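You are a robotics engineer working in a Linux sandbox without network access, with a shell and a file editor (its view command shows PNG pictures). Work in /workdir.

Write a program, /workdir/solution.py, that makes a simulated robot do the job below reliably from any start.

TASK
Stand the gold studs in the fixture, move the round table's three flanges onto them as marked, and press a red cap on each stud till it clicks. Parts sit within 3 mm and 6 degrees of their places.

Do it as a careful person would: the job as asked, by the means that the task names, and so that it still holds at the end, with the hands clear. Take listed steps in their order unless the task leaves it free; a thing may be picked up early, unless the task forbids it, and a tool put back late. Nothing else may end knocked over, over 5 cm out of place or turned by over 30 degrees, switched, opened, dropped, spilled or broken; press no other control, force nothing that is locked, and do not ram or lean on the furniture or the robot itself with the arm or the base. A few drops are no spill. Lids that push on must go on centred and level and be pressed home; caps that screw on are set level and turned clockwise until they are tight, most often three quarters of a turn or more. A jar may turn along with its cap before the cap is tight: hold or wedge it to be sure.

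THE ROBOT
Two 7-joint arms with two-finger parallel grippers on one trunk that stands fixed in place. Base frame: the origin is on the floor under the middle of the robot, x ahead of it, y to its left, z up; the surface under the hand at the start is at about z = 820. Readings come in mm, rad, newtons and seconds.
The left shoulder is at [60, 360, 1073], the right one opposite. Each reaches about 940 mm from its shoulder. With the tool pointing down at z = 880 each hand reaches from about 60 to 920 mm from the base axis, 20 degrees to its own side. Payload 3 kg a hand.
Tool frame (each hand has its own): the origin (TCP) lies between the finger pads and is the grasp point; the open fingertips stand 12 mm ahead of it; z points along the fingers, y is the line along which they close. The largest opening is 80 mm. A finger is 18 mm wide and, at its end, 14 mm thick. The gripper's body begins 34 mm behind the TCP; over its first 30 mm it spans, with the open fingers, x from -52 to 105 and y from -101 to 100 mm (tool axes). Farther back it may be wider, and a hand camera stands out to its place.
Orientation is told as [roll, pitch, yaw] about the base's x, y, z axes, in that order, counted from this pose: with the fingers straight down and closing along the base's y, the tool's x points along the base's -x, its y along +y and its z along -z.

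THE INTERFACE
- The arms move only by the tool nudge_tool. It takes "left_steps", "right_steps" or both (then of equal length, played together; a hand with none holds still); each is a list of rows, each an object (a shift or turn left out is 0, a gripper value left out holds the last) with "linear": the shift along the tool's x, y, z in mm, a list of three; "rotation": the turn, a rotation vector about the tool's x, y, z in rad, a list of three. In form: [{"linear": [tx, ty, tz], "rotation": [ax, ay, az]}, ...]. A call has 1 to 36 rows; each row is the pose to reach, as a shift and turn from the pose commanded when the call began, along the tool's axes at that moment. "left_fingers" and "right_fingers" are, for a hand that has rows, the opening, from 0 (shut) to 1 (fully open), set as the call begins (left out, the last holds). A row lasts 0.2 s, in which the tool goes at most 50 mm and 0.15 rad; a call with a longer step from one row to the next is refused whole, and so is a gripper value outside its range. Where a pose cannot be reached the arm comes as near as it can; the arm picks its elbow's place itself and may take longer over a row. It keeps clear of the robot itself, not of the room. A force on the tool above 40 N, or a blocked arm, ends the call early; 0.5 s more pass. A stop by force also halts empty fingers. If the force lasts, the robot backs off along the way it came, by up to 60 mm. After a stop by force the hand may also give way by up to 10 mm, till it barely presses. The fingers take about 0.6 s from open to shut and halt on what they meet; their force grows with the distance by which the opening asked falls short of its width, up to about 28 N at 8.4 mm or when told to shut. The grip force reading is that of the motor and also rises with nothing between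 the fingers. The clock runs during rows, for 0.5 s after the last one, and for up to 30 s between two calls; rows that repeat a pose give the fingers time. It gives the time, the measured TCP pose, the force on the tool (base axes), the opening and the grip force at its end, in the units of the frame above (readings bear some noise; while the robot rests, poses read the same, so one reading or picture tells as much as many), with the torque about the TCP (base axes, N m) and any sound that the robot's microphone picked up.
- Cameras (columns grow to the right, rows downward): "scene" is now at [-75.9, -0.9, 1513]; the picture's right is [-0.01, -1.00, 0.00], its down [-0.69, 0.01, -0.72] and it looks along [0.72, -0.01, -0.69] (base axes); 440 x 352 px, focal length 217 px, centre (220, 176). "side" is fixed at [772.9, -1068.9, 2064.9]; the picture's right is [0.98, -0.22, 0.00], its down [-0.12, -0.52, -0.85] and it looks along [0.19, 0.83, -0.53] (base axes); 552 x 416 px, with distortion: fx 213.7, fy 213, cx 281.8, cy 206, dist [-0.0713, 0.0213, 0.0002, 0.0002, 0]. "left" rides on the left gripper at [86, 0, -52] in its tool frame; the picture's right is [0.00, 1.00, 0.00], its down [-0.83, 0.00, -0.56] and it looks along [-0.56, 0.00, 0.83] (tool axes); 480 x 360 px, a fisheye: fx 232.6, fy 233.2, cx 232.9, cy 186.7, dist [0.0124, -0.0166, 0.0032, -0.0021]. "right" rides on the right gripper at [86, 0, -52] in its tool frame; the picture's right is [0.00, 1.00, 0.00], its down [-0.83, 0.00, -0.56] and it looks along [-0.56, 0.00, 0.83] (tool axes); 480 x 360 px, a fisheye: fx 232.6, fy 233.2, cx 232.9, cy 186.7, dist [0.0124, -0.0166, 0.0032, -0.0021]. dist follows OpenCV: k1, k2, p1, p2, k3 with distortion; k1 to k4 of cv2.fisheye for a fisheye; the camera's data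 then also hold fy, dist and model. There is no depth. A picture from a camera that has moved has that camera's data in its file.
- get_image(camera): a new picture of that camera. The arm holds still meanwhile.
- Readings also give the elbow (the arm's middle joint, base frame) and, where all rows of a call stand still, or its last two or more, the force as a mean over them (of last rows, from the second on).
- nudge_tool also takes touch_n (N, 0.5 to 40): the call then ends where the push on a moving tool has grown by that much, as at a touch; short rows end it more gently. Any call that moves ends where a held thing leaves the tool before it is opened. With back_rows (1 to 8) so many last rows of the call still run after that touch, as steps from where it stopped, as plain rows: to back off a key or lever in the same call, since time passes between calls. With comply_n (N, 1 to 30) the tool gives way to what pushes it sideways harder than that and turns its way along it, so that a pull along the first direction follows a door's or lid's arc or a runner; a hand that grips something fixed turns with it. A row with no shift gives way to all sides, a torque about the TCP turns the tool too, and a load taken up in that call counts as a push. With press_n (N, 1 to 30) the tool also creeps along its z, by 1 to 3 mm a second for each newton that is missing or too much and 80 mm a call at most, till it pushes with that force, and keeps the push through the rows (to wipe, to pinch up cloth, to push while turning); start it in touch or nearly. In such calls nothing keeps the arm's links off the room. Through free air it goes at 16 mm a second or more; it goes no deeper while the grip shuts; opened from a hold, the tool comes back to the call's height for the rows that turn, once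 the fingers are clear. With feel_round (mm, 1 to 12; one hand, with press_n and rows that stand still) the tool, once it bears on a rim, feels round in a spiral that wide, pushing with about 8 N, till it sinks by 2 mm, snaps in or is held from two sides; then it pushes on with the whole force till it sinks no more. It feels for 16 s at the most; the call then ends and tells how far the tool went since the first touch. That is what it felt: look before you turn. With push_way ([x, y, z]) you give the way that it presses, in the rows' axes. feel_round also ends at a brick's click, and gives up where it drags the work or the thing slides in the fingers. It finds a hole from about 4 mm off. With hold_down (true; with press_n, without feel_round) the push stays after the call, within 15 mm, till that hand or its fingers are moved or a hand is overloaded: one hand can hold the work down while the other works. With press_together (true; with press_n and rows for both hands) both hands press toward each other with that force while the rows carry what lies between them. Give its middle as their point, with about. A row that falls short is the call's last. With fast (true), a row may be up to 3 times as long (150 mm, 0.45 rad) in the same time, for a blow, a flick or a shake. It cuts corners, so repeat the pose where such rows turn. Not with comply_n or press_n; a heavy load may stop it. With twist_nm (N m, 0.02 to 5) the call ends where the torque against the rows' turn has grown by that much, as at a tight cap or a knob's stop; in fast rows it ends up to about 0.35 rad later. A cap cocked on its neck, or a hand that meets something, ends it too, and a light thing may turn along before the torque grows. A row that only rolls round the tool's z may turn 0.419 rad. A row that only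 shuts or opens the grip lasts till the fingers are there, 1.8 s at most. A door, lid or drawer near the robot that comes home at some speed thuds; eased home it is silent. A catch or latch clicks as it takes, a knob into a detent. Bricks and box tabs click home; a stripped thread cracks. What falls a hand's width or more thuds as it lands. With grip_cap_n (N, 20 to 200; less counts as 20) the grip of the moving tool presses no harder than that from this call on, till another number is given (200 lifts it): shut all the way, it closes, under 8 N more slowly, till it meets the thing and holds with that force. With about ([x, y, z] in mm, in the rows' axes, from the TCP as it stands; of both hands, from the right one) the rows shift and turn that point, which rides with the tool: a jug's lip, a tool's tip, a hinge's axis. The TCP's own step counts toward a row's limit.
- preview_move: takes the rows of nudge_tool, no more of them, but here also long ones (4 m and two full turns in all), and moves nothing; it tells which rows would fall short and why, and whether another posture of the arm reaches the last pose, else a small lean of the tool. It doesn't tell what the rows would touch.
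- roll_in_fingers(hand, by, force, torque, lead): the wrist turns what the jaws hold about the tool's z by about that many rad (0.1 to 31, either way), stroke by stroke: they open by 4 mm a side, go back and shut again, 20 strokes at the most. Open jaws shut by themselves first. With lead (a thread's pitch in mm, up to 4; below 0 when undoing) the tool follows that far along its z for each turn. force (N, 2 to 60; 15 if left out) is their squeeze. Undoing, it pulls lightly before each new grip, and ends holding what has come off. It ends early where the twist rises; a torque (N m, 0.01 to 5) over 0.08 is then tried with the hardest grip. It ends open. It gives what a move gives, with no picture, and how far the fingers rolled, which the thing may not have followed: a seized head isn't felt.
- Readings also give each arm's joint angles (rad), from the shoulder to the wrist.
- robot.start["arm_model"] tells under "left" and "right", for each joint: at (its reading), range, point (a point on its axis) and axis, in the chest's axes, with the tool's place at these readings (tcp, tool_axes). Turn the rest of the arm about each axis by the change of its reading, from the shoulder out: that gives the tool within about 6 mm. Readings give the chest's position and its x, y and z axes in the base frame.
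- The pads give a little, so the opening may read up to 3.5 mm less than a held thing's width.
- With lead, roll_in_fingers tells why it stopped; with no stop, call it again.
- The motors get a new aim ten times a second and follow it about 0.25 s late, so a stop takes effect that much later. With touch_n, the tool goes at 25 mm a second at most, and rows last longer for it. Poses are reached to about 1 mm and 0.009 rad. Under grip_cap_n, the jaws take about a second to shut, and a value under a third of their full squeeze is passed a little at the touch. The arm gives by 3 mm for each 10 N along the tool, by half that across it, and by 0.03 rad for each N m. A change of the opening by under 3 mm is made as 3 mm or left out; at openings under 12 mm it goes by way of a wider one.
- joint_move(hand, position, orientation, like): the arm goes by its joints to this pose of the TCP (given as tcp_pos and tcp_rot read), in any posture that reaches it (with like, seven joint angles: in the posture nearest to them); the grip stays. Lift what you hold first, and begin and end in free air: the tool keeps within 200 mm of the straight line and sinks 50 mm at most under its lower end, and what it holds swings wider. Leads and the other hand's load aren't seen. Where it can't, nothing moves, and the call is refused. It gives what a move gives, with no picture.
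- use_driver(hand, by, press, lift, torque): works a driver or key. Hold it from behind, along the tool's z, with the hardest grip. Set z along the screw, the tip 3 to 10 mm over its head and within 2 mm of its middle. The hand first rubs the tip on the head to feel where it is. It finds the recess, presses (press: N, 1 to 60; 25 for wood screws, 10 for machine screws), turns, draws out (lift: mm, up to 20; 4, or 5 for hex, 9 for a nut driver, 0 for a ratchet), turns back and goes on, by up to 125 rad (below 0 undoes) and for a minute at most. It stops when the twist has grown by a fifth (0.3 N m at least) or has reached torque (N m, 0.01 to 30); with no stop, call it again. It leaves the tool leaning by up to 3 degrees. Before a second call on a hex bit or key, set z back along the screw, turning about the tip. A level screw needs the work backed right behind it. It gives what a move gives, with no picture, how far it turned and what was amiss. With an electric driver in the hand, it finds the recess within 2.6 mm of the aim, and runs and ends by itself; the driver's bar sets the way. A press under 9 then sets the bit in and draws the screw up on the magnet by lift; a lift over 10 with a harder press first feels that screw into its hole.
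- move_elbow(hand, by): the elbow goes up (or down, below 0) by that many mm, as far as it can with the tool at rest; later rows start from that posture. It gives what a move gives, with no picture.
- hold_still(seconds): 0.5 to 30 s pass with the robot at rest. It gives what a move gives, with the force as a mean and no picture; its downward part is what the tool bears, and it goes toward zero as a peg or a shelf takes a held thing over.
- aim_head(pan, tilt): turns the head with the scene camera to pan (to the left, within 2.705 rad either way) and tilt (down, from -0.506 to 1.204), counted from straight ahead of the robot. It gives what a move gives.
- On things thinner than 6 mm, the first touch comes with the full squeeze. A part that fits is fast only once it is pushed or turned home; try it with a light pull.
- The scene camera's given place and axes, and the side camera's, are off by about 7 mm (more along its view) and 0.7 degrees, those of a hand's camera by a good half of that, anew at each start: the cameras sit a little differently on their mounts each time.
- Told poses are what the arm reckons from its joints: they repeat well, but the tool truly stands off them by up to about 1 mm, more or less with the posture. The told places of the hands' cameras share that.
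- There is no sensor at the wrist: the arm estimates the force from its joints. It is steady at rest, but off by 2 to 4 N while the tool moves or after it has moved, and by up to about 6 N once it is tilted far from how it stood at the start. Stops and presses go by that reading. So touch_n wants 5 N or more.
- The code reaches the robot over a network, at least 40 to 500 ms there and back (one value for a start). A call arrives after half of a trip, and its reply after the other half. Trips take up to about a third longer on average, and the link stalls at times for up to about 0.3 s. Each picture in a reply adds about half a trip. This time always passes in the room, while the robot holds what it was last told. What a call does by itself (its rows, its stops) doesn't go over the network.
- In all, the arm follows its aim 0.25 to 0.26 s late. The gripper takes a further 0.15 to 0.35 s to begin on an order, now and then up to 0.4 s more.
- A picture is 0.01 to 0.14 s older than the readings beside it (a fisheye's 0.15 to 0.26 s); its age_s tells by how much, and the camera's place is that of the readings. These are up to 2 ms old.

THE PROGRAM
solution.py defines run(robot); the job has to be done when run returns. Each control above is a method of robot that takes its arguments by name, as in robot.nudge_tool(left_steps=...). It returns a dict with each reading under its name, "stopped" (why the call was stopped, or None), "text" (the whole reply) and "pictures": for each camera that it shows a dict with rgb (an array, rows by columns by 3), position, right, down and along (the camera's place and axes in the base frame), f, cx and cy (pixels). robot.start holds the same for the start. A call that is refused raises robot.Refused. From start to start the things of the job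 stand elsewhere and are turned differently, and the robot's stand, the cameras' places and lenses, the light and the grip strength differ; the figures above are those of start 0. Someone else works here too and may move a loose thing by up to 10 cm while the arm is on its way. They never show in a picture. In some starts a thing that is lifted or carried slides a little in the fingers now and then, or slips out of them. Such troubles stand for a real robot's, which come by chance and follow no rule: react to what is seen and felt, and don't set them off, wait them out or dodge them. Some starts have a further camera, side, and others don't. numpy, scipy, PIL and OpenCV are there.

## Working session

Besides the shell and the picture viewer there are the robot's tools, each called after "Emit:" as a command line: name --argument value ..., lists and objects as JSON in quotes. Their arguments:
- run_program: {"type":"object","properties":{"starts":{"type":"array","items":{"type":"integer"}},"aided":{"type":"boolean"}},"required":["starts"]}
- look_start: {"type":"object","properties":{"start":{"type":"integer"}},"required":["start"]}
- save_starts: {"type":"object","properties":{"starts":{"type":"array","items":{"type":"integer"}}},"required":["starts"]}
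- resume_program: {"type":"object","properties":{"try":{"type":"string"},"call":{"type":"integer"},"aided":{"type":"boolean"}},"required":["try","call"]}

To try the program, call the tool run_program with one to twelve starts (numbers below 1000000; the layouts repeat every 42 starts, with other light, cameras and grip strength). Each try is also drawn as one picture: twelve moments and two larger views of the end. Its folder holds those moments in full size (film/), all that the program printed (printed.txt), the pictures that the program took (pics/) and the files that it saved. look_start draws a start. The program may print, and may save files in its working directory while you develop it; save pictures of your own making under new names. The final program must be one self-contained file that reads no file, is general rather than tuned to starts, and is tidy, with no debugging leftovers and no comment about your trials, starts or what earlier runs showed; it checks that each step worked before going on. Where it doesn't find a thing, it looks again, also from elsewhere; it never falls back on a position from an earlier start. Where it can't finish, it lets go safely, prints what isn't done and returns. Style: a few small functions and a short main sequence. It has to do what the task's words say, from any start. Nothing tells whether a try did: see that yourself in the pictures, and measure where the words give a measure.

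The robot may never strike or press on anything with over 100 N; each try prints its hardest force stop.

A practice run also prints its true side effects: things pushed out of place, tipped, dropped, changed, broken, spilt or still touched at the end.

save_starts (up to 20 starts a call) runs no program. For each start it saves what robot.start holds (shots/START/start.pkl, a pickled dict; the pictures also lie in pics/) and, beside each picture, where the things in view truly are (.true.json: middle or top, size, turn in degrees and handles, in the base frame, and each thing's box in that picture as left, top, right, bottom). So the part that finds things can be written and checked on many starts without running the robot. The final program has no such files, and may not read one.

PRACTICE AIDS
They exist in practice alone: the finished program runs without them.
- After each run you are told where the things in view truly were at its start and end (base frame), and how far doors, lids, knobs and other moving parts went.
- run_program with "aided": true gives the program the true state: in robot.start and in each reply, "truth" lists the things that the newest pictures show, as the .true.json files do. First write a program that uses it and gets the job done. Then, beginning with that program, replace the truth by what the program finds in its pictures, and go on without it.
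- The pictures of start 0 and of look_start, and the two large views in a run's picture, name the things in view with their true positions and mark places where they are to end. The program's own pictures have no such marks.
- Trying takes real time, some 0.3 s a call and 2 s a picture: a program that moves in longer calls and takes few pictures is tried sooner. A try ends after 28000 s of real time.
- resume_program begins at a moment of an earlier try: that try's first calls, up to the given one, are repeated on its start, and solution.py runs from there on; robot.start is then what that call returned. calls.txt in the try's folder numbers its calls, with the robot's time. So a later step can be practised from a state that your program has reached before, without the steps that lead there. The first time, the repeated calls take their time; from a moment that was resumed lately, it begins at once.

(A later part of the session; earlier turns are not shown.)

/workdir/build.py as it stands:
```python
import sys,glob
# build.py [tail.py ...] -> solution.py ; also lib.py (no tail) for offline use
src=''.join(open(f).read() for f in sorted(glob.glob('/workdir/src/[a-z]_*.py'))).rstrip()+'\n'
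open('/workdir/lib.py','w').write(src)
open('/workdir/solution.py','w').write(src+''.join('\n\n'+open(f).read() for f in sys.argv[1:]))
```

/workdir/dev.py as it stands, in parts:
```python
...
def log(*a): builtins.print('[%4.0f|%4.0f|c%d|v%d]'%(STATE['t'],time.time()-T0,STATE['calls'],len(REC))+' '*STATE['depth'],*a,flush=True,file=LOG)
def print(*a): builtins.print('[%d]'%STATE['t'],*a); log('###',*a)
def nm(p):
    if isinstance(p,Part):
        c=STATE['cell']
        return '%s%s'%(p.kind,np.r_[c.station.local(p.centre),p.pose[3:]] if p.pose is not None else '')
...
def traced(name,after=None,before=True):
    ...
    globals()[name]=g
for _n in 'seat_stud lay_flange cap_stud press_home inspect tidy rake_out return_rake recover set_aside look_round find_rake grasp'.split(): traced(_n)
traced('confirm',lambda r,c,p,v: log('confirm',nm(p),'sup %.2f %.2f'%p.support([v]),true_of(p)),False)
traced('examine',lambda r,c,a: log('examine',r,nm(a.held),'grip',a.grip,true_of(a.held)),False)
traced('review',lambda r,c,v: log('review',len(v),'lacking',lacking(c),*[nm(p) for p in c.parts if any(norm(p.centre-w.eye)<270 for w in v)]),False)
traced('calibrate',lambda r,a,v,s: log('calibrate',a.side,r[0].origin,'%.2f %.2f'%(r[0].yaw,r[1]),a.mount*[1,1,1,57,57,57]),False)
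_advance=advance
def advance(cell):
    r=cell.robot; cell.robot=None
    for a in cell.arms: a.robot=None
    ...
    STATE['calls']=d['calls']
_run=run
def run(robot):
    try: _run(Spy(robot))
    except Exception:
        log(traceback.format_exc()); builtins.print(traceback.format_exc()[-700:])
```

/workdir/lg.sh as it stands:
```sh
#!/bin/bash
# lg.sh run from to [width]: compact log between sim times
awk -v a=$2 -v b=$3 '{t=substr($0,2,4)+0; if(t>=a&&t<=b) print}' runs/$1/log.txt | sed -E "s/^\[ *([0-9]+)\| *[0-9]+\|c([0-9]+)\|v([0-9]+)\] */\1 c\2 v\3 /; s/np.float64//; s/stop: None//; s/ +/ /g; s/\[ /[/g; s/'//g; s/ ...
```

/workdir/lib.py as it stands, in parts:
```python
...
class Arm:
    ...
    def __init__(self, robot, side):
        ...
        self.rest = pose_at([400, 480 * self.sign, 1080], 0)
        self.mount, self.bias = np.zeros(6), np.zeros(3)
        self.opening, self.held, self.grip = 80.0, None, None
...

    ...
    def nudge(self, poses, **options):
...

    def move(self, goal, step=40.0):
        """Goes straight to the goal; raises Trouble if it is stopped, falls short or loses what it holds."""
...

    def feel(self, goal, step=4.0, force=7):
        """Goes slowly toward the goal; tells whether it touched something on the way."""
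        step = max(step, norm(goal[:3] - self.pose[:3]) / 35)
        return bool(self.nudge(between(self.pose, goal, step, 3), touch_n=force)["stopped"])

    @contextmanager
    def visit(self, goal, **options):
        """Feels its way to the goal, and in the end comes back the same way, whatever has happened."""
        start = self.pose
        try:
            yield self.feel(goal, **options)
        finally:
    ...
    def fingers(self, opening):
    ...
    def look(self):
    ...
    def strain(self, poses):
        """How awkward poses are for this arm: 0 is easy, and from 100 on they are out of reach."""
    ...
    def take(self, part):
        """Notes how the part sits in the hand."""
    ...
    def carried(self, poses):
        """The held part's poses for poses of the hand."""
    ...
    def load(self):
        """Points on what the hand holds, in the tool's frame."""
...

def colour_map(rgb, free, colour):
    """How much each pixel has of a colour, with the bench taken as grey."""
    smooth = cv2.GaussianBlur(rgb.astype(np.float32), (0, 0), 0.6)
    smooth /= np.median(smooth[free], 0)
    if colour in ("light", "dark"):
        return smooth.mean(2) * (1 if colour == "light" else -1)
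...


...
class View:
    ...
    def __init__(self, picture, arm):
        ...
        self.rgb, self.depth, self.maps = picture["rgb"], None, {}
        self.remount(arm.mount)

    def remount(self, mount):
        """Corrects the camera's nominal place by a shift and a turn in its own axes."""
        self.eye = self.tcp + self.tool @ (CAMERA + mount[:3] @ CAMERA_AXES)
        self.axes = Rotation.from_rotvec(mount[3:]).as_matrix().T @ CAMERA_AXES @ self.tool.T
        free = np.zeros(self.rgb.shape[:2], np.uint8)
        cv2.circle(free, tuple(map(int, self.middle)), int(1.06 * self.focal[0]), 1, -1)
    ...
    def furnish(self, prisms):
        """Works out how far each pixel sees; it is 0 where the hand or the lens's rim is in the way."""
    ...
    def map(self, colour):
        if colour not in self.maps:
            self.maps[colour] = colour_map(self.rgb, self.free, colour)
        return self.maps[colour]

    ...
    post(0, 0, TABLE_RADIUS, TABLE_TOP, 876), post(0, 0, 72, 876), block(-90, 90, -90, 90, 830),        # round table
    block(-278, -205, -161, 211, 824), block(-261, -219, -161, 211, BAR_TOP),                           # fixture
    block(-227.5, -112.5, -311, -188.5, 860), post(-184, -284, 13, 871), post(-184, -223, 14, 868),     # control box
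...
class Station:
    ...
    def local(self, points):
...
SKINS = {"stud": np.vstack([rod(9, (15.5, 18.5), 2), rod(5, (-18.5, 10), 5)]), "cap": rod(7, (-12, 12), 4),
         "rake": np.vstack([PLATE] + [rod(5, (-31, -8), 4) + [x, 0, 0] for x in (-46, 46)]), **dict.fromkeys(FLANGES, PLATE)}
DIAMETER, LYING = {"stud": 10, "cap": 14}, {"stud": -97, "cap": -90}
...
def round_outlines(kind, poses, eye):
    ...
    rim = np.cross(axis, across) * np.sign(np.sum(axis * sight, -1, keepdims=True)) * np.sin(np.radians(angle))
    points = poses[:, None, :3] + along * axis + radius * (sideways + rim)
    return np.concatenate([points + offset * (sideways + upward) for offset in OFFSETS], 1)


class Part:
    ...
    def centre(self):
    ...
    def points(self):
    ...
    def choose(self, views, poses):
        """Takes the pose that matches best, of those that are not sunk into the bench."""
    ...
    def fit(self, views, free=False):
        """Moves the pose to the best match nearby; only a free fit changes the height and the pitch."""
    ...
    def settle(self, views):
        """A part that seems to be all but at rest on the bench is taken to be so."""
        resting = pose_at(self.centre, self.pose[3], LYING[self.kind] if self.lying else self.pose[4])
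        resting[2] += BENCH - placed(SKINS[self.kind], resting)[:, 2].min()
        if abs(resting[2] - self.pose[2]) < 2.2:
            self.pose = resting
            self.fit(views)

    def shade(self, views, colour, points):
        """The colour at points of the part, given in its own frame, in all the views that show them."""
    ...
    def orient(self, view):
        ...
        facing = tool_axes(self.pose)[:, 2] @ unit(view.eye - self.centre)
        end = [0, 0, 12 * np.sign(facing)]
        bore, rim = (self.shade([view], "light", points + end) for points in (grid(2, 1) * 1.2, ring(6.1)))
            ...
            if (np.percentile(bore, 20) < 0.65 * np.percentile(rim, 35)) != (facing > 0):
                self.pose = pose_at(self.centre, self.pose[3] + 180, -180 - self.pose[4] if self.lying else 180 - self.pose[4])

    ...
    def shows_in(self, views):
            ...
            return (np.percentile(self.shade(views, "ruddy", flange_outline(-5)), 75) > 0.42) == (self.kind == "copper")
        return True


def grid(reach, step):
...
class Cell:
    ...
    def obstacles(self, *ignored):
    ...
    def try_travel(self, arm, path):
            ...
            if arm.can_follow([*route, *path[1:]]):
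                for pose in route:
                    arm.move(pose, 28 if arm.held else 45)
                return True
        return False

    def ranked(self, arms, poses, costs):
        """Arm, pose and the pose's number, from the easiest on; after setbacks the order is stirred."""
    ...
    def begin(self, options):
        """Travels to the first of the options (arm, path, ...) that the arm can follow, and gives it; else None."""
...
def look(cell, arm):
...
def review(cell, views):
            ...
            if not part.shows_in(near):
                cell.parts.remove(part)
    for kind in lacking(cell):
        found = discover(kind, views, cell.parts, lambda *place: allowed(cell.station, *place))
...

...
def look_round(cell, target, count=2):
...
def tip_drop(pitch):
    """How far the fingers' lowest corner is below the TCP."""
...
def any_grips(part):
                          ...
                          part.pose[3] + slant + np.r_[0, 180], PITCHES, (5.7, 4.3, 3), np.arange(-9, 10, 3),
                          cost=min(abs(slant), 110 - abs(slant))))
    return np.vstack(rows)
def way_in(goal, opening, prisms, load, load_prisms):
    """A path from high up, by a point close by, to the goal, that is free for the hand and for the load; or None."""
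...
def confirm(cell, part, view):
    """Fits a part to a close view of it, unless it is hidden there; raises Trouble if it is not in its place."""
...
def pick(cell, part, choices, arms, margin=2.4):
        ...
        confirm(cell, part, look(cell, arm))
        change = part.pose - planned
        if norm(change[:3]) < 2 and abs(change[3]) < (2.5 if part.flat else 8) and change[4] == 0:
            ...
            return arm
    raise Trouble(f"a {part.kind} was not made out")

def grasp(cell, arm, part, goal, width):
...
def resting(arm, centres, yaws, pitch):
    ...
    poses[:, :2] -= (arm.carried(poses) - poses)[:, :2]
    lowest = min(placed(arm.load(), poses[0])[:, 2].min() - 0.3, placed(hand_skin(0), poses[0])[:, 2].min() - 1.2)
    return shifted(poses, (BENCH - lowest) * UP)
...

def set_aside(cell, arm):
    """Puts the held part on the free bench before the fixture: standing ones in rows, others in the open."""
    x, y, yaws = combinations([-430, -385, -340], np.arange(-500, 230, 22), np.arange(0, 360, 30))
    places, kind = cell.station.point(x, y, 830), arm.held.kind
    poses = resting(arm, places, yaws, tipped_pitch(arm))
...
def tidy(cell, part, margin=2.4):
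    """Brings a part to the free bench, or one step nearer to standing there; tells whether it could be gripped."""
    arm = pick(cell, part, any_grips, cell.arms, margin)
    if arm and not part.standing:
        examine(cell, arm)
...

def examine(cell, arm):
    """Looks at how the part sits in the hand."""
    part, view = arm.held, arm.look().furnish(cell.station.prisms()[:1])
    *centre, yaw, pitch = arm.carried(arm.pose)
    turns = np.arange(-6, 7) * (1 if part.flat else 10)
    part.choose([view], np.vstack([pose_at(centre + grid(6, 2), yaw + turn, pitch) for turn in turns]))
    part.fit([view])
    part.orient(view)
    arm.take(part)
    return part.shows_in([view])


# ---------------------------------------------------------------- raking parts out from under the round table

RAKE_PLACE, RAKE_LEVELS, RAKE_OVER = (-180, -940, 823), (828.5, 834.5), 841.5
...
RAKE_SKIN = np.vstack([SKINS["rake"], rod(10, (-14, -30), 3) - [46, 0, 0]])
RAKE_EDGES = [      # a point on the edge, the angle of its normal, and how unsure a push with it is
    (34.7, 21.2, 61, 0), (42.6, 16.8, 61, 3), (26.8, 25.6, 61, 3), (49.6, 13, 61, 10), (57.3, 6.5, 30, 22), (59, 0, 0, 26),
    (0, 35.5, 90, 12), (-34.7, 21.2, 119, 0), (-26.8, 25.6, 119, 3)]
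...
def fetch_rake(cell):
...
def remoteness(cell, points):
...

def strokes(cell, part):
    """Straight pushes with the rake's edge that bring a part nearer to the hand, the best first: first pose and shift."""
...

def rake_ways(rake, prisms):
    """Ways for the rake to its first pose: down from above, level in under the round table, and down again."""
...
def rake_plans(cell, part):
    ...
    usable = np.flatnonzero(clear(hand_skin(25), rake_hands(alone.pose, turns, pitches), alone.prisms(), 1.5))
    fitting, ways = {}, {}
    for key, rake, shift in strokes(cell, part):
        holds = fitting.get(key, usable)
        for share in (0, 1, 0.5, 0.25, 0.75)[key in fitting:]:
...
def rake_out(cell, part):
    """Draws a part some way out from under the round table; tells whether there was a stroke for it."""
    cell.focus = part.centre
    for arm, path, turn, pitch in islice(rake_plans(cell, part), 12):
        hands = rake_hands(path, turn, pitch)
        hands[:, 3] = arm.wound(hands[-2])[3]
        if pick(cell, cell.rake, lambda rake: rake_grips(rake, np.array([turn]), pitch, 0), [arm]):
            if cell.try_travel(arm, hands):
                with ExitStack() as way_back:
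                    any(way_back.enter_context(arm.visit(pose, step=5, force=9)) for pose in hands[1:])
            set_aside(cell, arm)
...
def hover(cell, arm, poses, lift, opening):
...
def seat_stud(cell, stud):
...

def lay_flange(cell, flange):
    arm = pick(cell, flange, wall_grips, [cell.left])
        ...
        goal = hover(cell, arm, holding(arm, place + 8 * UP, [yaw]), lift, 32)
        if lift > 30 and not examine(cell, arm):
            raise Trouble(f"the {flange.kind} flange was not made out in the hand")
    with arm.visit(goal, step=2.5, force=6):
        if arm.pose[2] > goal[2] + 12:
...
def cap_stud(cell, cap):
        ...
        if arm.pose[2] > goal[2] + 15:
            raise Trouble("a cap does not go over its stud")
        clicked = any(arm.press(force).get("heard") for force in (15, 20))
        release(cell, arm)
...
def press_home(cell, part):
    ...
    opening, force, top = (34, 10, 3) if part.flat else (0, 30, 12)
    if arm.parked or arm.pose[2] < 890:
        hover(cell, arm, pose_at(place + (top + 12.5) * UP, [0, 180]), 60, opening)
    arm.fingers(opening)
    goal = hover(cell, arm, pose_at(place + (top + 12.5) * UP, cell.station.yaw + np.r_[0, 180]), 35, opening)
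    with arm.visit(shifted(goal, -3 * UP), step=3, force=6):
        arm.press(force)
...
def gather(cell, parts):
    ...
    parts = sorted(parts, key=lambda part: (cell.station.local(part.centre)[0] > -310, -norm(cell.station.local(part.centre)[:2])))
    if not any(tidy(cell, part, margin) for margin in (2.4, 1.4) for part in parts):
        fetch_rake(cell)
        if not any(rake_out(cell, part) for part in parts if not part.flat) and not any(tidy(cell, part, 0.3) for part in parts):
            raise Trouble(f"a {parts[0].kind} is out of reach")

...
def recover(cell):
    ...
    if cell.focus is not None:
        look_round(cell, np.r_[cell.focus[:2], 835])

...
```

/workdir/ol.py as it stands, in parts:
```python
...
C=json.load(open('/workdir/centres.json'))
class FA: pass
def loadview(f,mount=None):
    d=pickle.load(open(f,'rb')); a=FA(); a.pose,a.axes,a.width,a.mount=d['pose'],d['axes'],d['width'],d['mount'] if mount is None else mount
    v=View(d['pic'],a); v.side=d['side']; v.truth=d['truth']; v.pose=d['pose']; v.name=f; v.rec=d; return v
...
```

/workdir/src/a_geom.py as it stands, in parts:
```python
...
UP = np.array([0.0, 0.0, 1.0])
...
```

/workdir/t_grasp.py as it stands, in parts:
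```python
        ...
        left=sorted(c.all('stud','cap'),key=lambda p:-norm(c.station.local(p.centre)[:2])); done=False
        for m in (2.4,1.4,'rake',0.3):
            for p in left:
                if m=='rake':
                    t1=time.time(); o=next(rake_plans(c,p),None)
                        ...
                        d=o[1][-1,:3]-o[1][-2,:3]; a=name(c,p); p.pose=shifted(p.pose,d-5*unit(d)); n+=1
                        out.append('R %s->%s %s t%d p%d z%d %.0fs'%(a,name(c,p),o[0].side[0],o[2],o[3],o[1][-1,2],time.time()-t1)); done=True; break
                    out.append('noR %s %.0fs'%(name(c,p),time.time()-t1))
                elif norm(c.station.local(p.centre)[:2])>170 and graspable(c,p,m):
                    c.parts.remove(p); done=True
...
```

```bash
cd /workdir && ./lg.sh 023_start28 315 520 170 | grep -v "{f: (0\|touch_n: 7\|{f: 0.3\|{f: 0.4\|set_aside" | cut -d' ' -f1,3- | head -64; python t_show.py 023_start28 39,40,41,42 150,120,330,320 2 4
```

```text
315 v36 confirm cap[-97. -559.3 827. 10.3 -90. ] sup 1.00 0.91 err [1. 0.6 0. ] tyaw -79.0 tilt 90
315 v36 grasp right cap[-97. -559.3 827. 10.3 -90. ] [709. -285. 833.8 3.5 0. ] 18.0 
319 v36 nudge r {f: 0.0} @ [-106. -560.4 833.6] F [0.7 -2.4 0. ] w 12.7 
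322 v37 examine False cap[-97.3 -558.7 869. 184. -89.9] grip [-10.5 -0. 6.6 180.6 -89.9] err [1.7 0.2 0. ] tyaw -88.0 tilt 90
332 v37 nudge r {touch_n: 6} @ [-394.4 -164.7 833.7] F [1.3 -1.5 0.2] w 12.7 
336 v38 confirm cap[-385.5 -167.8 827. 329.4 -90. ] sup 1.00 0.94 err [1. 0.5 0. ] tyaw -120.0 tilt 90
336 v38 tidy cap[-385.5 -167.8 827. 329.4 -90. ] 2.4 
345 v39 confirm cap[-385.7 -168. 827. 510.1 -90. ] sup 1.00 0.98 err [0.8 0.3 0. ] tyaw -120.0 tilt 90
357 v40 confirm cap[-387.4 -166.9 827. 510.1 -90. ] sup 1.00 0.96 err [-0.8 1.4 0. ] tyaw -120.0 tilt 90
363 v41 confirm cap[-387.6 -166.9 827. 509.4 -90. ] sup 1.00 0.96 err [-1. 1.4 0. ] tyaw -120.0 tilt 90
363 v41 grasp right cap[-387.6 -166.9 827. 509.4 -90. ] [433.2 105.4 836.6 150.1 -30. ] 14.0 
368 v41 nudge r {f: 0.0} @ [-382. -169.9 837.1] F [0.1 -0.4 -1.5] w 13.0 
371 v42 examine True cap[-391.4 -163.7 868. 500.6 -90.1] grip [-4.8 -0. 14.4 350.2 -60.1] err [-4.9 4.6 0. ] tyaw -119.0 tilt 91
378 v42 nudge r {touch_n: 6} @ [-437.2 -188.3 846.4] F [0.6 -0.5 0. ] w 13.0 
382 v43 confirm cap[-435.4 -188.8 832. 500.1 0. ] sup 1.00 0.71 err [6.1 -1.5 5. ] tyaw -114.0 tilt 90
382 v43 tidy stud[-151.4 -484. 838.5 0. 0. ] 2.4 
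391 v44 confirm stud[-151. -484.1 838.5 0. 0. ] sup 1.00 0.90 err [0.1 0.8 0.5] tyaw 58.0 tilt 0
391 v44 grasp right stud[-151. -484.1 838.5 0. 0. ] [664.1 -209.2 847.5 150. 0. ] 10.0 
396 v44 nudge r {f: 0.0} @ [-150.9 -484.7 847.7] F [-0.7 -0.6 0.2] w 8.9 
406 v44 nudge r {touch_n: 6} @ [-429.9 -235.7 848.3] F [0.4 -1.2 -0.3] w 8.9 
410 v45 confirm stud[-430.5 -234.9 838.5 -0.1 0. ] sup 1.00 0.93 err [-0. 0.4 0.5] tyaw 58.0 tilt 0
410 v45 tidy cap[-198.5 -340.3 835.4 306. -86.3] 2.4 
417 v46 confirm cap[-198.5 -339.9 835.4 307.4 -86.3] sup 1.00 0.96 err [-0.2 1.1 0.4] tyaw -144.0 tilt 90
417 v46 grasp right cap[-198.5 -339.9 835.4 307.4 -86.3] [616.8 -64.9 843.6 118.5 0. ] 18.0 
422 v46 nudge r {f: 0.0} @ [-198.4 -340.6 843.3] F [0.7 -1.8 -0.2] w 13.0 
424 v47 examine True cap[-199.4 -339.3 878.5 479. -94.4] grip [-1.5 0. 7.9 360.5 -94.8] err [-0.1 1.7 -0.5] tyaw -166.0 tilt 86
432 v47 nudge r {touch_n: 6} @ [-341. -259.5 835.7] F [0.5 -0.6 0.5] w 12.5 
436 v48 confirm cap[-339.9 -259. 827. 389.8 -90. ] sup 1.00 0.93 err [1.6 1.2 0. ] tyaw 120.0 tilt 90
436 v48 tidy cap[-339.9 -259. 827. 389.8 -90. ] 2.4 
449 v49 confirm cap[-338.9 -259. 827. 389.8 -90. ] sup 1.00 0.98 err [2.5 1.2 0. ] tyaw 120.0 tilt 90
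449 v49 grasp left cap[-338.9 -259. 827. 389.8 -90. ] [471.3 13.3 836.6 29.8 -30. ] 14.0 
454 v49 nudge l {f: 0.0} @ [-343.7 -261.8 836.4] F [-1.3 0.3 2.3] w 13.0 
456 v50 examine True cap[-337.4 -259.4 869.6 376.9 -89.7] grip [-2.9 -0. 12.5 347.6 -59.8] err [6. 0.8 -0.4] tyaw 120.0 tilt 90
464 v50 nudge l {touch_n: 6} @ [-422.8 -495.6 843.6] F [1.4 -0.3 -0.2] w 13.0 
468 v51 confirm cap[-429.4 -499.6 832. 377.6 0. ] sup 1.00 0.83 err [-0.3 -0.3 0. ] tyaw 49.0 tilt 0
468 v51 tidy cap[-250.8 -226.9 827. 28.7 -90. ] 2.4 
476 v52 confirm cap[-248.9 -226.3 827. 34. -90. ] sup 1.00 0.89 err [2.5 0.7 0. ] tyaw 123.0 tilt 90
476 v52 grasp left cap[-248.9 -226.3 827. 34. -90. ] [561.3 45.9 836.6 28.7 -30. ] 14.0 
480 v52 nudge l {f: 0.0} @ [-254.5 -229.7 838. ] F [-0.8 -2.3 4.7] w 12.7 
483 v53 examine True cap[-245.4 -226.1 865.6 14.5 -90.1] grip [-3.1 -0. 14.5 -14.4 -60.1] err [5.1 0. -0.4] tyaw 127.0 tilt 91
491 v53 nudge l {touch_n: 6} @ [-422. -143.4 845. ] F [0.5 -1.1 0.2] w 12.7 
495 v54 confirm cap[-429.8 -147.7 832. 15.4 0. ] sup 1.00 0.83 err [-0.3 -0.3 0. ] tyaw 51.0 tilt 0
495 v54 tidy stud[-99.2 -319.3 838.5 0. 0. ] 2.4 
503 v55 confirm stud[-98.1 -320.5 838.5 0. 0. ] sup 0.75 0.76 err [1.3 -0.6 0.5] tyaw 106.0 tilt 0
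503 v55 grasp left stud[-98.1 -320.5 838.5 0. 0. ] [721.2 -46.3 849.1 -10. -12. ] 10.0 
507 v55 nudge l {f: 0.0} @ [-94.3 -321.1 849.3] F [0.1 -1.8 1.6] w 8.9 
517 v55 nudge l {touch_n: 6} @ [-380.6 -324.3 849.7] F [-0.7 -0.7 0.9] w 8.9 
```

View /workdir/v/m1.png

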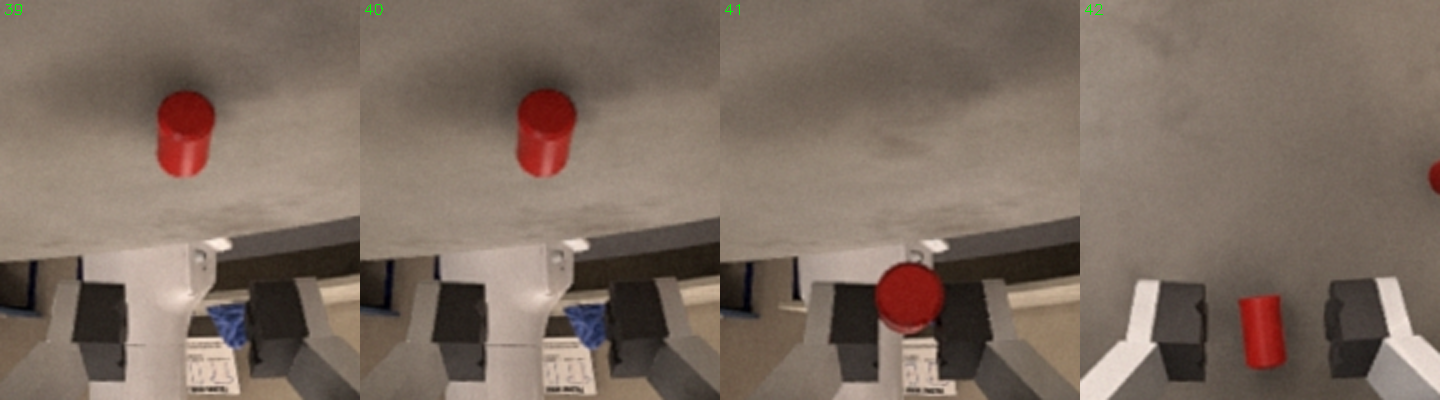

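```bash
cd /workdir && cat > ed.py <<'EOF'
import glob
def sub(f,a,b):
    f=glob.glob(f'/workdir/src/{f}_*.py')[0]; s=open(f).read(); assert s.count(a)==1,(f,s.count(a),a); open(f,'w').write(s.replace(a,b))
def cut(f,a,b,new):
    """replace from the start of a up to (not including) b; b=None: to the end"""
    f=glob.glob(f'/workdir/src/{f}_*.py')[0]; s=open(f).read(); assert s.count(a)==1,(f,s.count(a),a); i=s.index(a); j=len(s) if b is None else s.index(b,i+1); open(f,'w').write(s[:i]+new+s[j:])
EOF
python - <<'EOF'
from ed import *
cut('b','    def move(self, goal','    def feel(','''    def move(self, *goals):
        """Goes straight from goal to goal; raises Trouble if it is stopped, falls short or loses what it holds."""
        poses = trace([self.pose, *np.repeat(goals, 2, 0)[:-1]], 32 if self.held else 45, 7.5)
        for some in np.array_split(poses, len(poses) // 23 + 1):
            stopped = self.nudge(some)["stopped"]
            if self.held and self.width < 4:
                raise Trouble(f"a {self.held.kind} has slipped out")
            if stopped or norm(self.pose[:3] - some[-1, :3]) > 6 or norm(self.pose[3:] - some[-1, 3:]) > 3:
                raise Trouble(f"the {self.side} hand did not get there ({stopped or 'out of reach'})")

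''')
cut('b','    def feel(','    @contextmanager','''    def feel(self, goal, step=4.0, force=7):
        """Goes slowly toward the goal, and tries again after an early touch; tells whether it was held up."""
        for _ in range(2):
            self.nudge(between(self.pose, goal, max(step, norm(goal[:3] - self.pose[:3]) / 35), 3), touch_n=force)
            if self.held and self.width < 4:
                raise Trouble(f"a {self.held.kind} has slipped out")
            if norm(goal[:3] - self.pose[:3]) < 7:
                return False
        return True

''')
sub('b','self.mount, self.bias = np.zeros(6), np.zeros(3)','self.mount, self.bias, self.casts = np.zeros(6), np.zeros(3), []')
sub('c','''def colour_map(rgb, free, colour):
    """How much each pixel has of a colour, with the bench taken as grey."""
    smooth = cv2.GaussianBlur(rgb.astype(np.float32), (0, 0), 0.6)
    smooth /= np.median(smooth[free], 0)
''','''def colour_map(rgb, grey, colour):
    """How much each pixel has of a colour."""
    smooth = cv2.GaussianBlur((rgb / grey).astype(np.float32), (0, 0), 0.6)
''')
sub('c','''        self.remount(arm.mount)

''','''        self.remount(arm.mount)
        grey = np.median(cv2.blur(self.rgb.astype(np.float32), (2, 2))[self.free], 0)
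        arm.casts.append(grey / grey.mean())
        usual = np.median(arm.casts, 0)
        self.grey = grey.mean() * np.clip(arm.casts[-1], usual - 0.02, usual + 0.02)

''')
sub('c','colour_map(self.rgb, self.free, colour)','colour_map(self.rgb, self.grey, colour)')
sub('d','''    block(-278, -205, -161, 211, 824),''','''    post(0, 0, 30, 891.5, 880), *([*(spin(turn) @ [x, y, 0])[:2], 14, 4, turn + 57 * np.sign(y * (128 - x)), 0, 880, 891]
                                  for turn, x, y in product(range(0, 360, 90), (100, 156), (-38, 38))),
    [130, -130, 42, 11, -45, 0, 906, 917], post(109, -109, 9, 975, 899), post(156, -156, 25, 990),       # its sensor
    [135, -135, 35, 8, -45, 0, 915, 995], block(25, 300, -280, -170, 870),
    block(-278, -205, -161, 211, 824),''')
sub('e','''    points = poses[:, None, :3] + along * axis + radius * (sideways + rim)
''','''    points = poses[:, None, :3] + along * axis + radius * (sideways + rim)
    points[..., 2] = np.maximum(points[..., 2], BAR_TOP * (poses[:, 2:3] > BAR_TOP + 12))       # a pocket hides a stud's foot
''')
sub('e','''        """A part that seems to be all but at rest on the bench is taken to be so."""
        resting = pose_at(self.centre, self.pose[3], LYING[self.kind] if self.lying else self.pose[4])
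        resting[2] += BENCH - placed(SKINS[self.kind], resting)[:, 2].min()
        if abs(resting[2] - self.pose[2]) < 2.2:
''','''        """A part that seems to be all but at rest on the bench or on the round table is taken to be so."""
        resting = pose_at(self.centre, self.pose[3], LYING[self.kind] if self.lying else self.pose[4])
        resting[2] += BENCH - placed(SKINS[self.kind], resting)[:, 2].min()
        if self.flat and self.centre[2] > 880:
            resting[2] = np.clip(self.centre[2], TABLE_TOP + 3.5, TABLE_TOP + 6)
        if abs(resting[2] - self.pose[2]) < (5 if self.flat else 2.2):
''')
cut('e','        end = [0, 0, 12 * np.sign(facing)]','                self.pose = pose_at(self.centre, self.pose[3] + 180','''        end = self.shade([view], "light", np.vstack([ring(4, 12), ring(2, 8)]) + 12 * np.sign(facing) * UP)
        if self.kind == "cap" and abs(facing) > 0.72 and norm(view.eye - self.centre) < 150 and len(end) > 15:
            if (np.percentile(end, 10) < 0.6 * np.percentile(end, 90)) != (facing > 0):
''')
sub('f','''                for pose in route:
                    arm.move(pose, 28 if arm.held else 45)
''','''                arm.move(*route)
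''')
sub('h','''                          cost=min(abs(slant), 110 - abs(slant))))''','''                          cost=min(abs(slant), 110 - abs(slant))))''')
cut('h','        change = part.pose - planned','    raise Trouble(f"a {part.kind} was not made out")','''        turn = part.pose[3] - planned[3]
        shift = part.centre + spin(turn) @ (goal - planned)[:3] - goal[:3]
        if norm(shift) < 2.2 and abs(turn) < (1.5 if part is cell.rake else 8) and part.pose[4] == planned[4]:
            grasp(cell, arm, part, shifted(goal, shift), width)
            return arm
''')
sub('h','''        cell.parts.remove(part)
        arm.take(part)''','''        if not part.flat and arm.width < DIAMETER[part.kind] + 2:
            part.pose[3] += wrap(2 * (goal[3] - part.pose[3])) / 2
        cell.parts.remove(part)
        arm.take(part)''')
sub('i','''placed(arm.load(), poses[0])[:, 2].min() - 0.3''','''placed(arm.load(), poses[0])[:, 2].min() + 0.6''')
cut('i','''    if arm and not part.standing:''',None,'''    if arm:
        set_aside(cell, arm)
    return bool(arm)
''')
# ---- pushing
sub('j','raking parts out from under the round table','pushing parts to where the fingers can take them')
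cut('j','def strokes(cell, part):','def rake_ways(','''def strokes(cell, part, skin, poses, ways, doubts):
    """Straight pushes from the poses that bring a part nearer to the hand, the best first: the pose's number, and a shift."""
    prisms, foot = cell.obstacles(part, cell.rake), part.points()[part.points()[:, 2] < part.centre[2]] + UP
    k, found = np.arange(len(poses)), []
    for length in range(0, 150, 8):
        moves = max(length - 5, 0) * heading(np.arange(0, 360, 10))
        gains = remoteness(cell, part.centre[None]) - remoteness(cell, part.centre + moves)
        passable = gap(foot + moves[:, None], prisms, 4).min(1) > min(gap(foot, prisms).min(), 0.5) - 0.3
        k = k[passable[ways[k] // 10]]
        k = k[clear(skin, shifted(poses[k], length * heading(ways[k])), widened(prisms[1:], 1.5))]
        gain = gains[ways[k] // 10]
        found.append(np.c_[doubts[k] * (0.5 + length / 60) + 0.15 * length - gain, k, length * heading(ways[k])][gain > 8])
    found = np.vstack(found)
    found[:, 0] += cell.chance.normal(0, 3 * cell.setbacks, len(found))
    return [(int(k), np.array(shift)) for _, k, *shift in found[np.argsort(found[:, 0])]]


def sweep(arm, poses):
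    """Feels its way from pose to pose as far as it gets, and comes back the same way."""
    with ExitStack() as way_back:
        any(way_back.enter_context(arm.visit(pose, step=5, force=9)) for pose in poses)


def find_again(cell, part, shift):
    cell.parts.remove(part)
    cell.focus = part.centre + shift
    look_round(cell, cell.focus)


def shove_plans(cell, part):
    """Pushes with the shut fingertips, the best first: arm and path."""
    way, yaw, pitch, aside = combinations(np.arange(0, 360, 10), np.arange(0, 360, 15), (0, 14, -14, 28, -28, 42), (0, -7, 7))
    poses = pose_at(np.outer(part.points()[:, 2].min() + 2 + tip_drop(pitch), UP), yaw, pitch)
    tips, ahead = placed(np.array([*product((-9, 9), (-14, 14), (12.5, 2))]), poses) * [1, 1, 0], heading(way)
    slack = 4 + np.einsum("ijk,ik->ij", tips - tips.mean(1, keepdims=True), ahead).max(1) + (
        (part.centre - part.points()) @ ahead.T).max(0)
    poses[:, :2] = (part.centre - tips.mean(1) - slack[:, None] * ahead + aside[:, None] * heading(way + 90))[:, :2]
    doubts = 0.5 * abs((way - yaw + 45) % 90 - 45) + 1.5 * abs(aside) + 0.1 * abs(pitch) + np.minimum(
        *(arm.strain(poses) for arm in cell.arms))
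    for k, shift in strokes(cell, part, hand_skin(0), poses, way, doubts)[:200]:
        for arm, pose, _ in cell.ranked(cell.arms, poses[[k]], 0):
            path = way_in(pose, 0, widened(cell.obstacles(), 1), pose[:0, None] * UP, cell.obstacles())
            if path:
                yield arm, path + [shifted(pose, shift)]


def shove(cell, part):
    """Pushes a part with the shut fingertips; tells whether there was a stroke for it."""
    option = cell.begin(shove_plans(cell, part))
    if option:
        (arm, (_, near, start, end)), planned, cell.focus = option, part.centre, part.centre
        arm.fingers(0)
        arm.move(near)
        confirm(cell, part, look(cell, arm))
        if norm(part.centre - planned) < 3:
            sweep(arm, [start, end])
            find_again(cell, part, (end - start)[:3])
    return bool(option)


def rake_starts(part):
    """Poses of the rake with an edge just behind the part, the ways to push from them, and how unsure that is."""
    levels = [level for level in RAKE_LEVELS if level - 2 < part.points()[:, 2].max()]
    way, edge, mirror, lean, level = combinations(np.arange(0, 360, 10), range(len(RAKE_EDGES)), (1, -1), (0, -12, 12, -24, 24), levels)
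    x, y, normal, doubt = (np.array(RAKE_EDGES)[edge] * np.c_[mirror ** 2, mirror, mirror, mirror ** 2]).T
    facing, yaw = heading(way + lean), way + lean - normal
    slack = 4.5 + ((part.centre - part.points()) @ facing.T).max(0)
    rakes = pose_at(part.centre - slack[:, None] * facing - x[:, None] * heading(yaw) - y[:, None] * heading(yaw + 90), yaw)
    rakes[:, 2] = level
    return rakes, way, doubt + 0.5 * abs(lean) + 3 * (level - RAKE_LEVELS[0])


''')
sub('j','''    fitting, ways = {}, {}
    for key, rake, shift in strokes(cell, part):
        holds = fitting.get(key, usable)''','''    fitting, ways, starts = {}, {}, rake_starts(part)
    for key, shift in strokes(cell, part, RAKE_SKIN, *starts):
        rake, holds = starts[0][key], fitting.get(key, usable)''')
cut('j','''                with ExitStack() as way_back:
                    any(way_back.enter_context(arm.visit(pose, step=5, force=9)) for pose in hands[1:])''','''            return True''','''                sweep(arm, hands[1:])
            set_aside(cell, arm)
            find_again(cell, part, (path[-1] - path[-2])[:3])
''')
# ---- job
sub('k','''def lay_flange(cell, flange):''','''def examine(cell, arm):
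    """Looks at how a flange sits in the hand."""
    flange, view = arm.held, arm.look().furnish(cell.station.prisms()[:1])
    *centre, yaw, pitch = arm.carried(arm.pose)
    flange.choose([view], np.vstack([pose_at(centre + grid(6, 2), yaw + turn, pitch) for turn in range(-12, 13, 2)]))
    flange.fit([view])
    if not flange.shows_in([view]):
        raise Trouble(f"the {flange.kind} flange was not made out in the hand")
    arm.take(flange)


def lay_flange(cell, flange):''')
sub('k','''        if lift > 30 and not examine(cell, arm):
            raise Trouble(f"the {flange.kind} flange was not made out in the hand")
''','''        if lift > 30:
            examine(cell, arm)
''')
sub('k','''            raise Trouble("a cap does not go over its stud")''','''            arm.grip[4] += 180
            raise Trouble("a cap does not go over its stud; it may be upside down")''')
sub('k','for force in (15, 20))','for force in (20, 26))')
sub('k','''    if arm.parked or arm.pose[2] < 890:
        hover(cell, arm, pose_at(place + (top + 12.5) * UP, [0, 180]), 60, opening)
    arm.fingers(opening)
    goal = hover(cell, arm, pose_at(place + (top + 12.5) * UP, cell.station.yaw + np.r_[0, 180]), 35, opening)
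''','''    goal = hover(cell, arm, pose_at(place + (top + 12.5) * UP, cell.station.yaw + np.r_[0, 180]), 38, opening)
    arm.fingers(opening)
''')
sub('k','''    if not any(tidy(cell, part, margin) for margin in (2.4, 1.4) for part in parts):
        fetch_rake(cell)
        if not any(rake_out(cell, part) for part in parts if not part.flat) and not any(tidy(cell, part, 0.3) for part in parts):
            raise Trouble(f"a {parts[0].kind} is out of reach")''','''    small = [part for part in parts if not part.flat]
    if not (any(tidy(cell, part, margin) for margin in (2.4, 1.4) for part in parts) or any(shove(cell, part) for part in small)
            or any(rake_out(cell, part) for part in small) or any(tidy(cell, part, 0.3) for part in parts)):
        raise Trouble(f"a {parts[0].kind} is out of reach")''')
sub('j','''    cell.focus = part.centre
    for arm, path, turn, pitch in islice(rake_plans(cell, part), 12):
''','''    for arm, path, turn, pitch in islice(rake_plans(cell, part), 12):
        fetch_rake(cell)
''')
sub('k','''        look_round(cell, np.r_[cell.focus[:2], 835])''','''        on_table = norm(cell.station.local(cell.focus)[:2]) < TABLE_RADIUS and cell.focus[2] > 880
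        look_round(cell, np.r_[cell.focus[:2], 895 if on_table else 840])''')
EOF
sed -i "s/a.pose,a.axes,a.width,a.mount=d\['pose'\]/a.casts=CASTS.setdefault(d['side']+f[:-12],[]); &/; s/^class FA: pass/&\nCASTS={}/" ol.py
python - <<'EOF'
s=open('/workdir/t_grasp.py').read()
s=s.replace("for m in (2.4,1.4,'rake',0.3):","for m in (2.4,1.4,'shove','rake',0.3):").replace("                if m=='rake':","""                if m=='shove':
                    t1=time.time(); o=next(shove_plans(c,p),None)
                    if o:
                        d=(o[1][-1]-o[1][-2])[:3]; a=name(c,p); p.pose=shifted(p.pose,d-4*unit(d)); n+=1
                        out.append('S %s->%s p%d %.0fs'%(a,name(c,p)[-11:],o[1][-1][4],time.time()-t1)); done=True; break
                elif m=='rake':""").replace("                    out.append('noR %s %.0fs'%(name(c,p),time.time()-t1))\n","")
s=s.replace("%s t%d p%d z%d %.0fs'%(a,name(c,p),o[0].side[0],o[2],o[3],o[1][-1,2],time.time()-t1)","p%d %.0fs'%(a,name(c,p)[-11:],o[3],time.time()-t1)")
open('/workdir/t_grasp.py','w').write(s)
s=open('/workdir/dev.py').read()
s=s.replace("tidy rake_out","tidy shove rake_out").replace("log('examine',r,","log('examine',")
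s=s.replace("def print(*a): builtins.print('[%d]'%STATE['t'],*a); log('###',*a)","""NP=[0]
def print(*a):
    NP[0]+=1; log('###',*a)
    if NP[0]<9 or 'one' in a[0]: builtins.print('[%d]'%STATE['t'],' '.join(map(str,a))[:110])""")
s=s.replace("def advance(cell):\n","LIMIT=2600; GATHER_ONLY=False\ndef advance(cell):\n    if STATE['t']>LIMIT: print('Not done: time limit'); return False\n")
s=s.replace("_run=run\n","_seat=seat_stud\ndef seat_stud(*a):\n    if GATHER_ONLY: print('gather done'); raise SystemError\n    _seat(*a)\n_run=run\n").replace("    except Exception:","    except SystemError: pass\n    except Exception:")
open('/workdir/dev.py','w').write(s)
EOF
python build.py dev.py && (OMP_NUM_THREADS=1 python t_grasp.py 0 > /tmp/h0 2>&1 & OMP_NUM_THREADS=1 python t_grasp.py 1 > /tmp/h1 2>&1; wait); cat /tmp/h0 /tmp/h1 | cut -c1-330 | sed 's/ [0-9]s ;/;/g; s/ [0-9]s $//; s/[a-zA-Z]*(\([-0-9,]*\)) p/(\1) p/g' | grep "[SRm]"
```

```text
0 3s m1.4 capL(-89,-185) ; S capL(-212,-168)->(-200,-168) p0 0s | LEFT capL(-200,-168)
2 5s S capL(-83,-229)->(-84,-232) p14; R capL(-84,-232)->(-76,-190) p18; m1.4 capL(-76,-190) ; R stud(-146,-46)->(-183,18) p18
4 14s R stud(-144,-24)->(-173,27) p18; R stud(-173,27)->(-190,6) p35; m0.3 capL(-95,-276) 
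6 19s R capL(-123,-92)->(-130,-134) p35; R capL(-130,-134)->(-141,-132) p18 13s 
8 4s R stud(-101,-93)->(-51,-178) p35
10 7s R capL(-84,-179)->(-80,-189) p35; m1.4 capL(-80,-189) | LEFT studL(-187,-157)
12 11s R capL(-90,-254)->(-90,-297) p18; R capL(-138,-106)->(-142,-132) p35; R stud(-97,-141)->(-75,-178) p0; R capL(-169,18)->(-190,56) p35
14 10s R stud(-125,-74)->(-135,-132) p35 3s | LEFT capL(-163,-176) capL(-97,-293) studL(-88,-266)
16 8s R capL(-93,-223)->(-93,-172) p18; R capL(-93,-172)->(-66,-194) p18; R stud(-129,-77)->(-139,-135) p45
18 7s R studL(-93,-212)->(-93,-177) p18; R stud(-138,-87)->(-145,-129) p45
20 3s R capL(-133,-119)->(-172,-86) p18
24 6s R studL(-93,-217)->(-86,-182) p0; R studL(-86,-182)->(-78,-189) p18; m1.4 studL(-78,-189) ; R stud(-133,-68)->(-143,-126) p35
26 11s R capL(-131,-139)->(-147,-129) p18; R capL(-150,-66)->(-187,-20) p0
30 14s R stud(-115,-113)->(-77,-177) p0; m1.4 stud(-77,-177) ; R stud(-110,-56)->(-121,-121) p35; R stud(-121,-121)->(-128,-139) p45
36 5s m1.4 studL(-89,-267) ; R capL(-140,-52)->(-185,26) p18
38 20s R capL(-88,-212)->(-74,-188) p35; R capL(-74,-188)->(-58,-198) p35; R stud(-121,-89)->(-129,-139) p35; m0.3 capL(-58,-198) 
40 37s R capL(-122,-121)->(-122,-148) p35; R capL(-122,-148)->(-129,-139) p35; R stud(-87,-121)->(-112,-111) p18; R stud(-112,-111)->(-112,-122) p18; R stud(-112,-122)->(-121,-117) p35; R stud(-115,-38)->(-115,-97) p45; R stud(-115,-97)->(-102,-111) p45 1s | LEFT stud(-121,-117) capL(-129,-139) stud(-102
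3 7s R capL(-160,-50)->(-177,-97) p45; R stud(-102,-90)->(-187,-40) p18
7 5s R stud(-95,-99)->(-49,-177) p35
9 7s R stud(-157,-9)->(-182,35) p35
15 7s R stud(-91,-148)->(-73,-178) p18
17 12s R studL(-94,-215)->(-87,-180) p0; m0.3 studL(-87,-180) ; R capL(-117,-142)->(-79,-187) p18; m1.4 capL(-79,-187) 
19 15s R capL(-129,-134)->(-147,-130) p18; R stud(-108,-69)->(-108,-168) p53
21 23s R stud(-132,-82)->(-149,-51) p18 10s ; R stud(-149,-51)->(-170,-34) p18; R stud(-124,-32)->(-124,-139) p53
23 5s R stud(-160,-35)->(-181,2) p18
25 6s R studL(-100,-215)->(-100,-172) p0; R studL(-100,-172)->(-67,-199) p18; m1.4 studL(-67,-199) 
27 10s R stud(-147,-59)->(-158,-124) p35 5s | LEFT capL(-91,-274)
31 17s m1.4 studL(-165,-324) ; R capL(-85,-198)->(-85,-187) p35; R capL(-150,-114)->(-159,-130) p35; R stud(-105,-122)->(-79,-166) p18; R stud(-79,-166)->(-72,-174) p35; m0.3 capL(-85,-187) ; m0.3 stud(-72,-174) 
33 3s m1.4 capL(-94,-279) ; m1.4 capL(-180,-156) 
35 6s R capL(-118,-114)->(-136,-110) p18; R capL(-136,-110)->(-184,-93) p18
37 3s m1.4 studL(-79,-274) 
41 5s R capL(-145,-98)->(-156,-130) p45; R stud(-89,-107)->(-181,-53) p18
```

```bash
cd /workdir && python - <<'EOF'
from ed import *
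sub('j','''the best first: the pose's number, and a shift."""''','''the best first: cost, pose's number, shift."""''')
sub('j','''    return [(int(k), np.array(shift)) for _, k, *shift in found[np.argsort(found[:, 0])]]''','''    return [(cost, int(k), np.array(shift)) for cost, k, *shift in found[np.argsort(found[:, 0])]]''')
sub('j','for key, shift in strokes(','for _, key, shift in strokes(')
cut('j','def shove_plans(','def shove(','''def finger_starts(cell, part, sides):
    """Poses of the hand with the fingertip between two sides (tool y) just behind the part; the ways; how unsure that is."""
    way, yaw, pitch, aside, level = combinations(np.arange(0, 360, 10), np.arange(0, 360, 15), (0, 16, -16, 35), (0, -6, 6), (2, 5, 8))
    poses = pose_at(np.outer(part.points()[:, 2].min() + level + tip_drop(pitch), UP), yaw, pitch)
    tips, ahead = placed(np.array([*product((-9, 9), sides, (12.5, 4))]), poses) * [1, 1, 0], heading(way)
    slack = 3.5 + np.einsum("ijk,ik->ij", tips - tips.mean(1, keepdims=True), ahead).max(1) + (
        (part.centre - part.points()) @ ahead.T).max(0)
    poses[:, :2] = (part.centre - tips.mean(1) - slack[:, None] * ahead + aside[:, None] * heading(way + 90))[:, :2]
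    doubts = 0.5 * abs((way - yaw + 45) % 90 - 45) + 1.5 * abs(aside) + 0.1 * abs(pitch) + level
    return poses, way, doubts + np.minimum(*(arm.strain(poses) for arm in cell.arms))


def shove_plans(cell, part):
    """Pushes with the shut fingers or with one finger of the open hand, the best first: arm, path and opening."""
    found = []
    for opening, sides in ((0, (-14, 14)), (80, (40, 54)), (80, (-54, -40))):
        starts = finger_starts(cell, part, sides)
        found += [(cost, starts[0][k], shift, opening) for cost, k, shift in strokes(cell, part, hand_skin(opening), *starts)[:80]]
    for _, start, shift, opening in sorted(found, key=lambda stroke: stroke[0]):
        for arm, pose, _ in cell.ranked(cell.arms, start[None], 0):
            path = way_in(pose, opening, widened(cell.obstacles(), 0.5), np.zeros((0, 3)), [])
            if path:
                yield arm, path + [shifted(pose, shift)], opening


''')
sub('j','''    """Pushes a part with the shut fingertips;''','''    """Pushes a part with a fingertip;''')
sub('j','''(arm, (_, near, start, end)), planned''','''(arm, (_, near, start, end), opening), planned''')
sub('j','''        arm.fingers(0)
''','''        arm.fingers(opening)
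''')
EOF
sed -i "s/p%d %.0fs'%(a,name(c,p)\[-11:\],o\[1\]\[-1\]\[4\],/p%d o%d %.0fs'%(a,name(c,p)[-11:],o[1][-1][4],o[2],/" t_grasp.py
python build.py dev.py && (OMP_NUM_THREADS=1 python t_grasp.py 0,2,4,10,14,16,38 > /tmp/h0 2>&1 & OMP_NUM_THREADS=1 python t_grasp.py 17,22,27,31,40,24,12 > /tmp/h1 2>&1; wait); cat /tmp/h0 /tmp/h1 | cut -c1-530 | sed 's/ [0-3]s ;/;/g; s/ [0-3]s $//; s/[a-zA-Z]*(\([-0-9,]*\)) p/(\1) p/g'
```

```text
0 6s m1.4 capL(-89,-185) ; S capL(-212,-168)->(-192,-168) p0 o80; S capL(-192,-168)->(-173,-161) p35 o80
2 8s S capL(-83,-229)->(-78,-217) p16 o80; S capL(-78,-217)->(-66,-202) p16 o80; R stud(-146,-46)->(-183,18) p18
4 14s S capL(-95,-276)->(-95,-296) p0 o80; R stud(-144,-24)->(-173,27) p18 6s ; R stud(-173,27)->(-190,6) p35
10 7s S studL(-187,-157)->(-174,-141) p35 o80; R capL(-84,-179)->(-80,-189) p18; m1.4 capL(-80,-189) 
14 14s S studL(-88,-266)->(-75,-299) p0 o80; R stud(-125,-74)->(-135,-132) p35 3s | LEFT capL(-163,-176)
16 13s R capL(-93,-223)->(-93,-172) p18; R capL(-93,-172)->(-66,-194) p18; R stud(-129,-77)->(-139,-135) p45
38 8s S capL(-88,-212)->(-88,-184) p16 o0; S capL(-88,-184)->(-86,-180) p16 o80; m1.4 capL(-86,-180) ; R stud(-121,-89)->(-129,-139) p35
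17 17s R studL(-94,-215)->(-87,-180) p0; m0.3 studL(-87,-180) ; R capL(-117,-142)->(-79,-187) p18 6s ; m1.4 capL(-79,-187) 
22 3s S capL(-92,-248)->(-92,-324) p0 o80
27 11s S capL(-91,-274)->(-83,-317) p0 o80; R stud(-147,-59)->(-158,-124) p35 5s 
31 23s m1.4 studL(-165,-324) ; S capL(-85,-198)->(-85,-186) p16 o0; R capL(-150,-114)->(-159,-130) p35; R stud(-105,-122)->(-79,-166) p18; R stud(-79,-166)->(-72,-174) p35; m0.3 capL(-85,-186) ; m0.3 stud(-72,-174) 
40 56s R capL(-122,-121)->(-122,-148) p35; R capL(-122,-148)->(-129,-139) p35; R stud(-87,-121)->(-112,-111) p18 4s ; R stud(-112,-111)->(-112,-122) p18; R stud(-112,-122)->(-121,-117) p35; R stud(-115,-38)->(-115,-97) p45; R stud(-115,-97)->(-102,-111) p45 1s | LEFT stud(-121,-117) capL(-129,-139) stud(-102,-111)
24 11s S studL(-93,-217)->(-93,-189) p16 o80; R studL(-93,-189)->(-93,-170) p0; R studL(-93,-170)->(-66,-192) p18; R stud(-133,-68)->(-143,-126) p35
12 17s S capL(-90,-254)->(-90,-322) p0 o80; R capL(-138,-106)->(-142,-132) p35; R stud(-97,-141)->(-75,-178) p0; R capL(-169,18)->(-190,56) p35
```

```bash
cd /workdir && cat > t_gather.py <<'EOF'
GATHER_ONLY=True; LIMIT=1300
_at=at_hand
def at_hand(cell,part): return cell.station.local(part.centre)[1]<-335 or cell.station.local(part.centre)[0]<-300 or _at(cell,part)
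EOF
python - <<'EOF'
s=open('/workdir/dev.py').read()
s=s.replace("_advance=advance\n","""_sweep=sweep
def sweep(arm,poses):
    c=STATE['cell']; log('sweep',arm.side,*[np.r_[c.station.local(p[:3]),p[3:]] for p in poses],'grip',arm.grip if arm.held else ''); _sweep(arm,poses)
traced('find_again')
_advance=advance
""")
open('/workdir/dev.py','w').write(s)
EOF
python build.py dev.py t_gather.py
```

```text
(no output)
```

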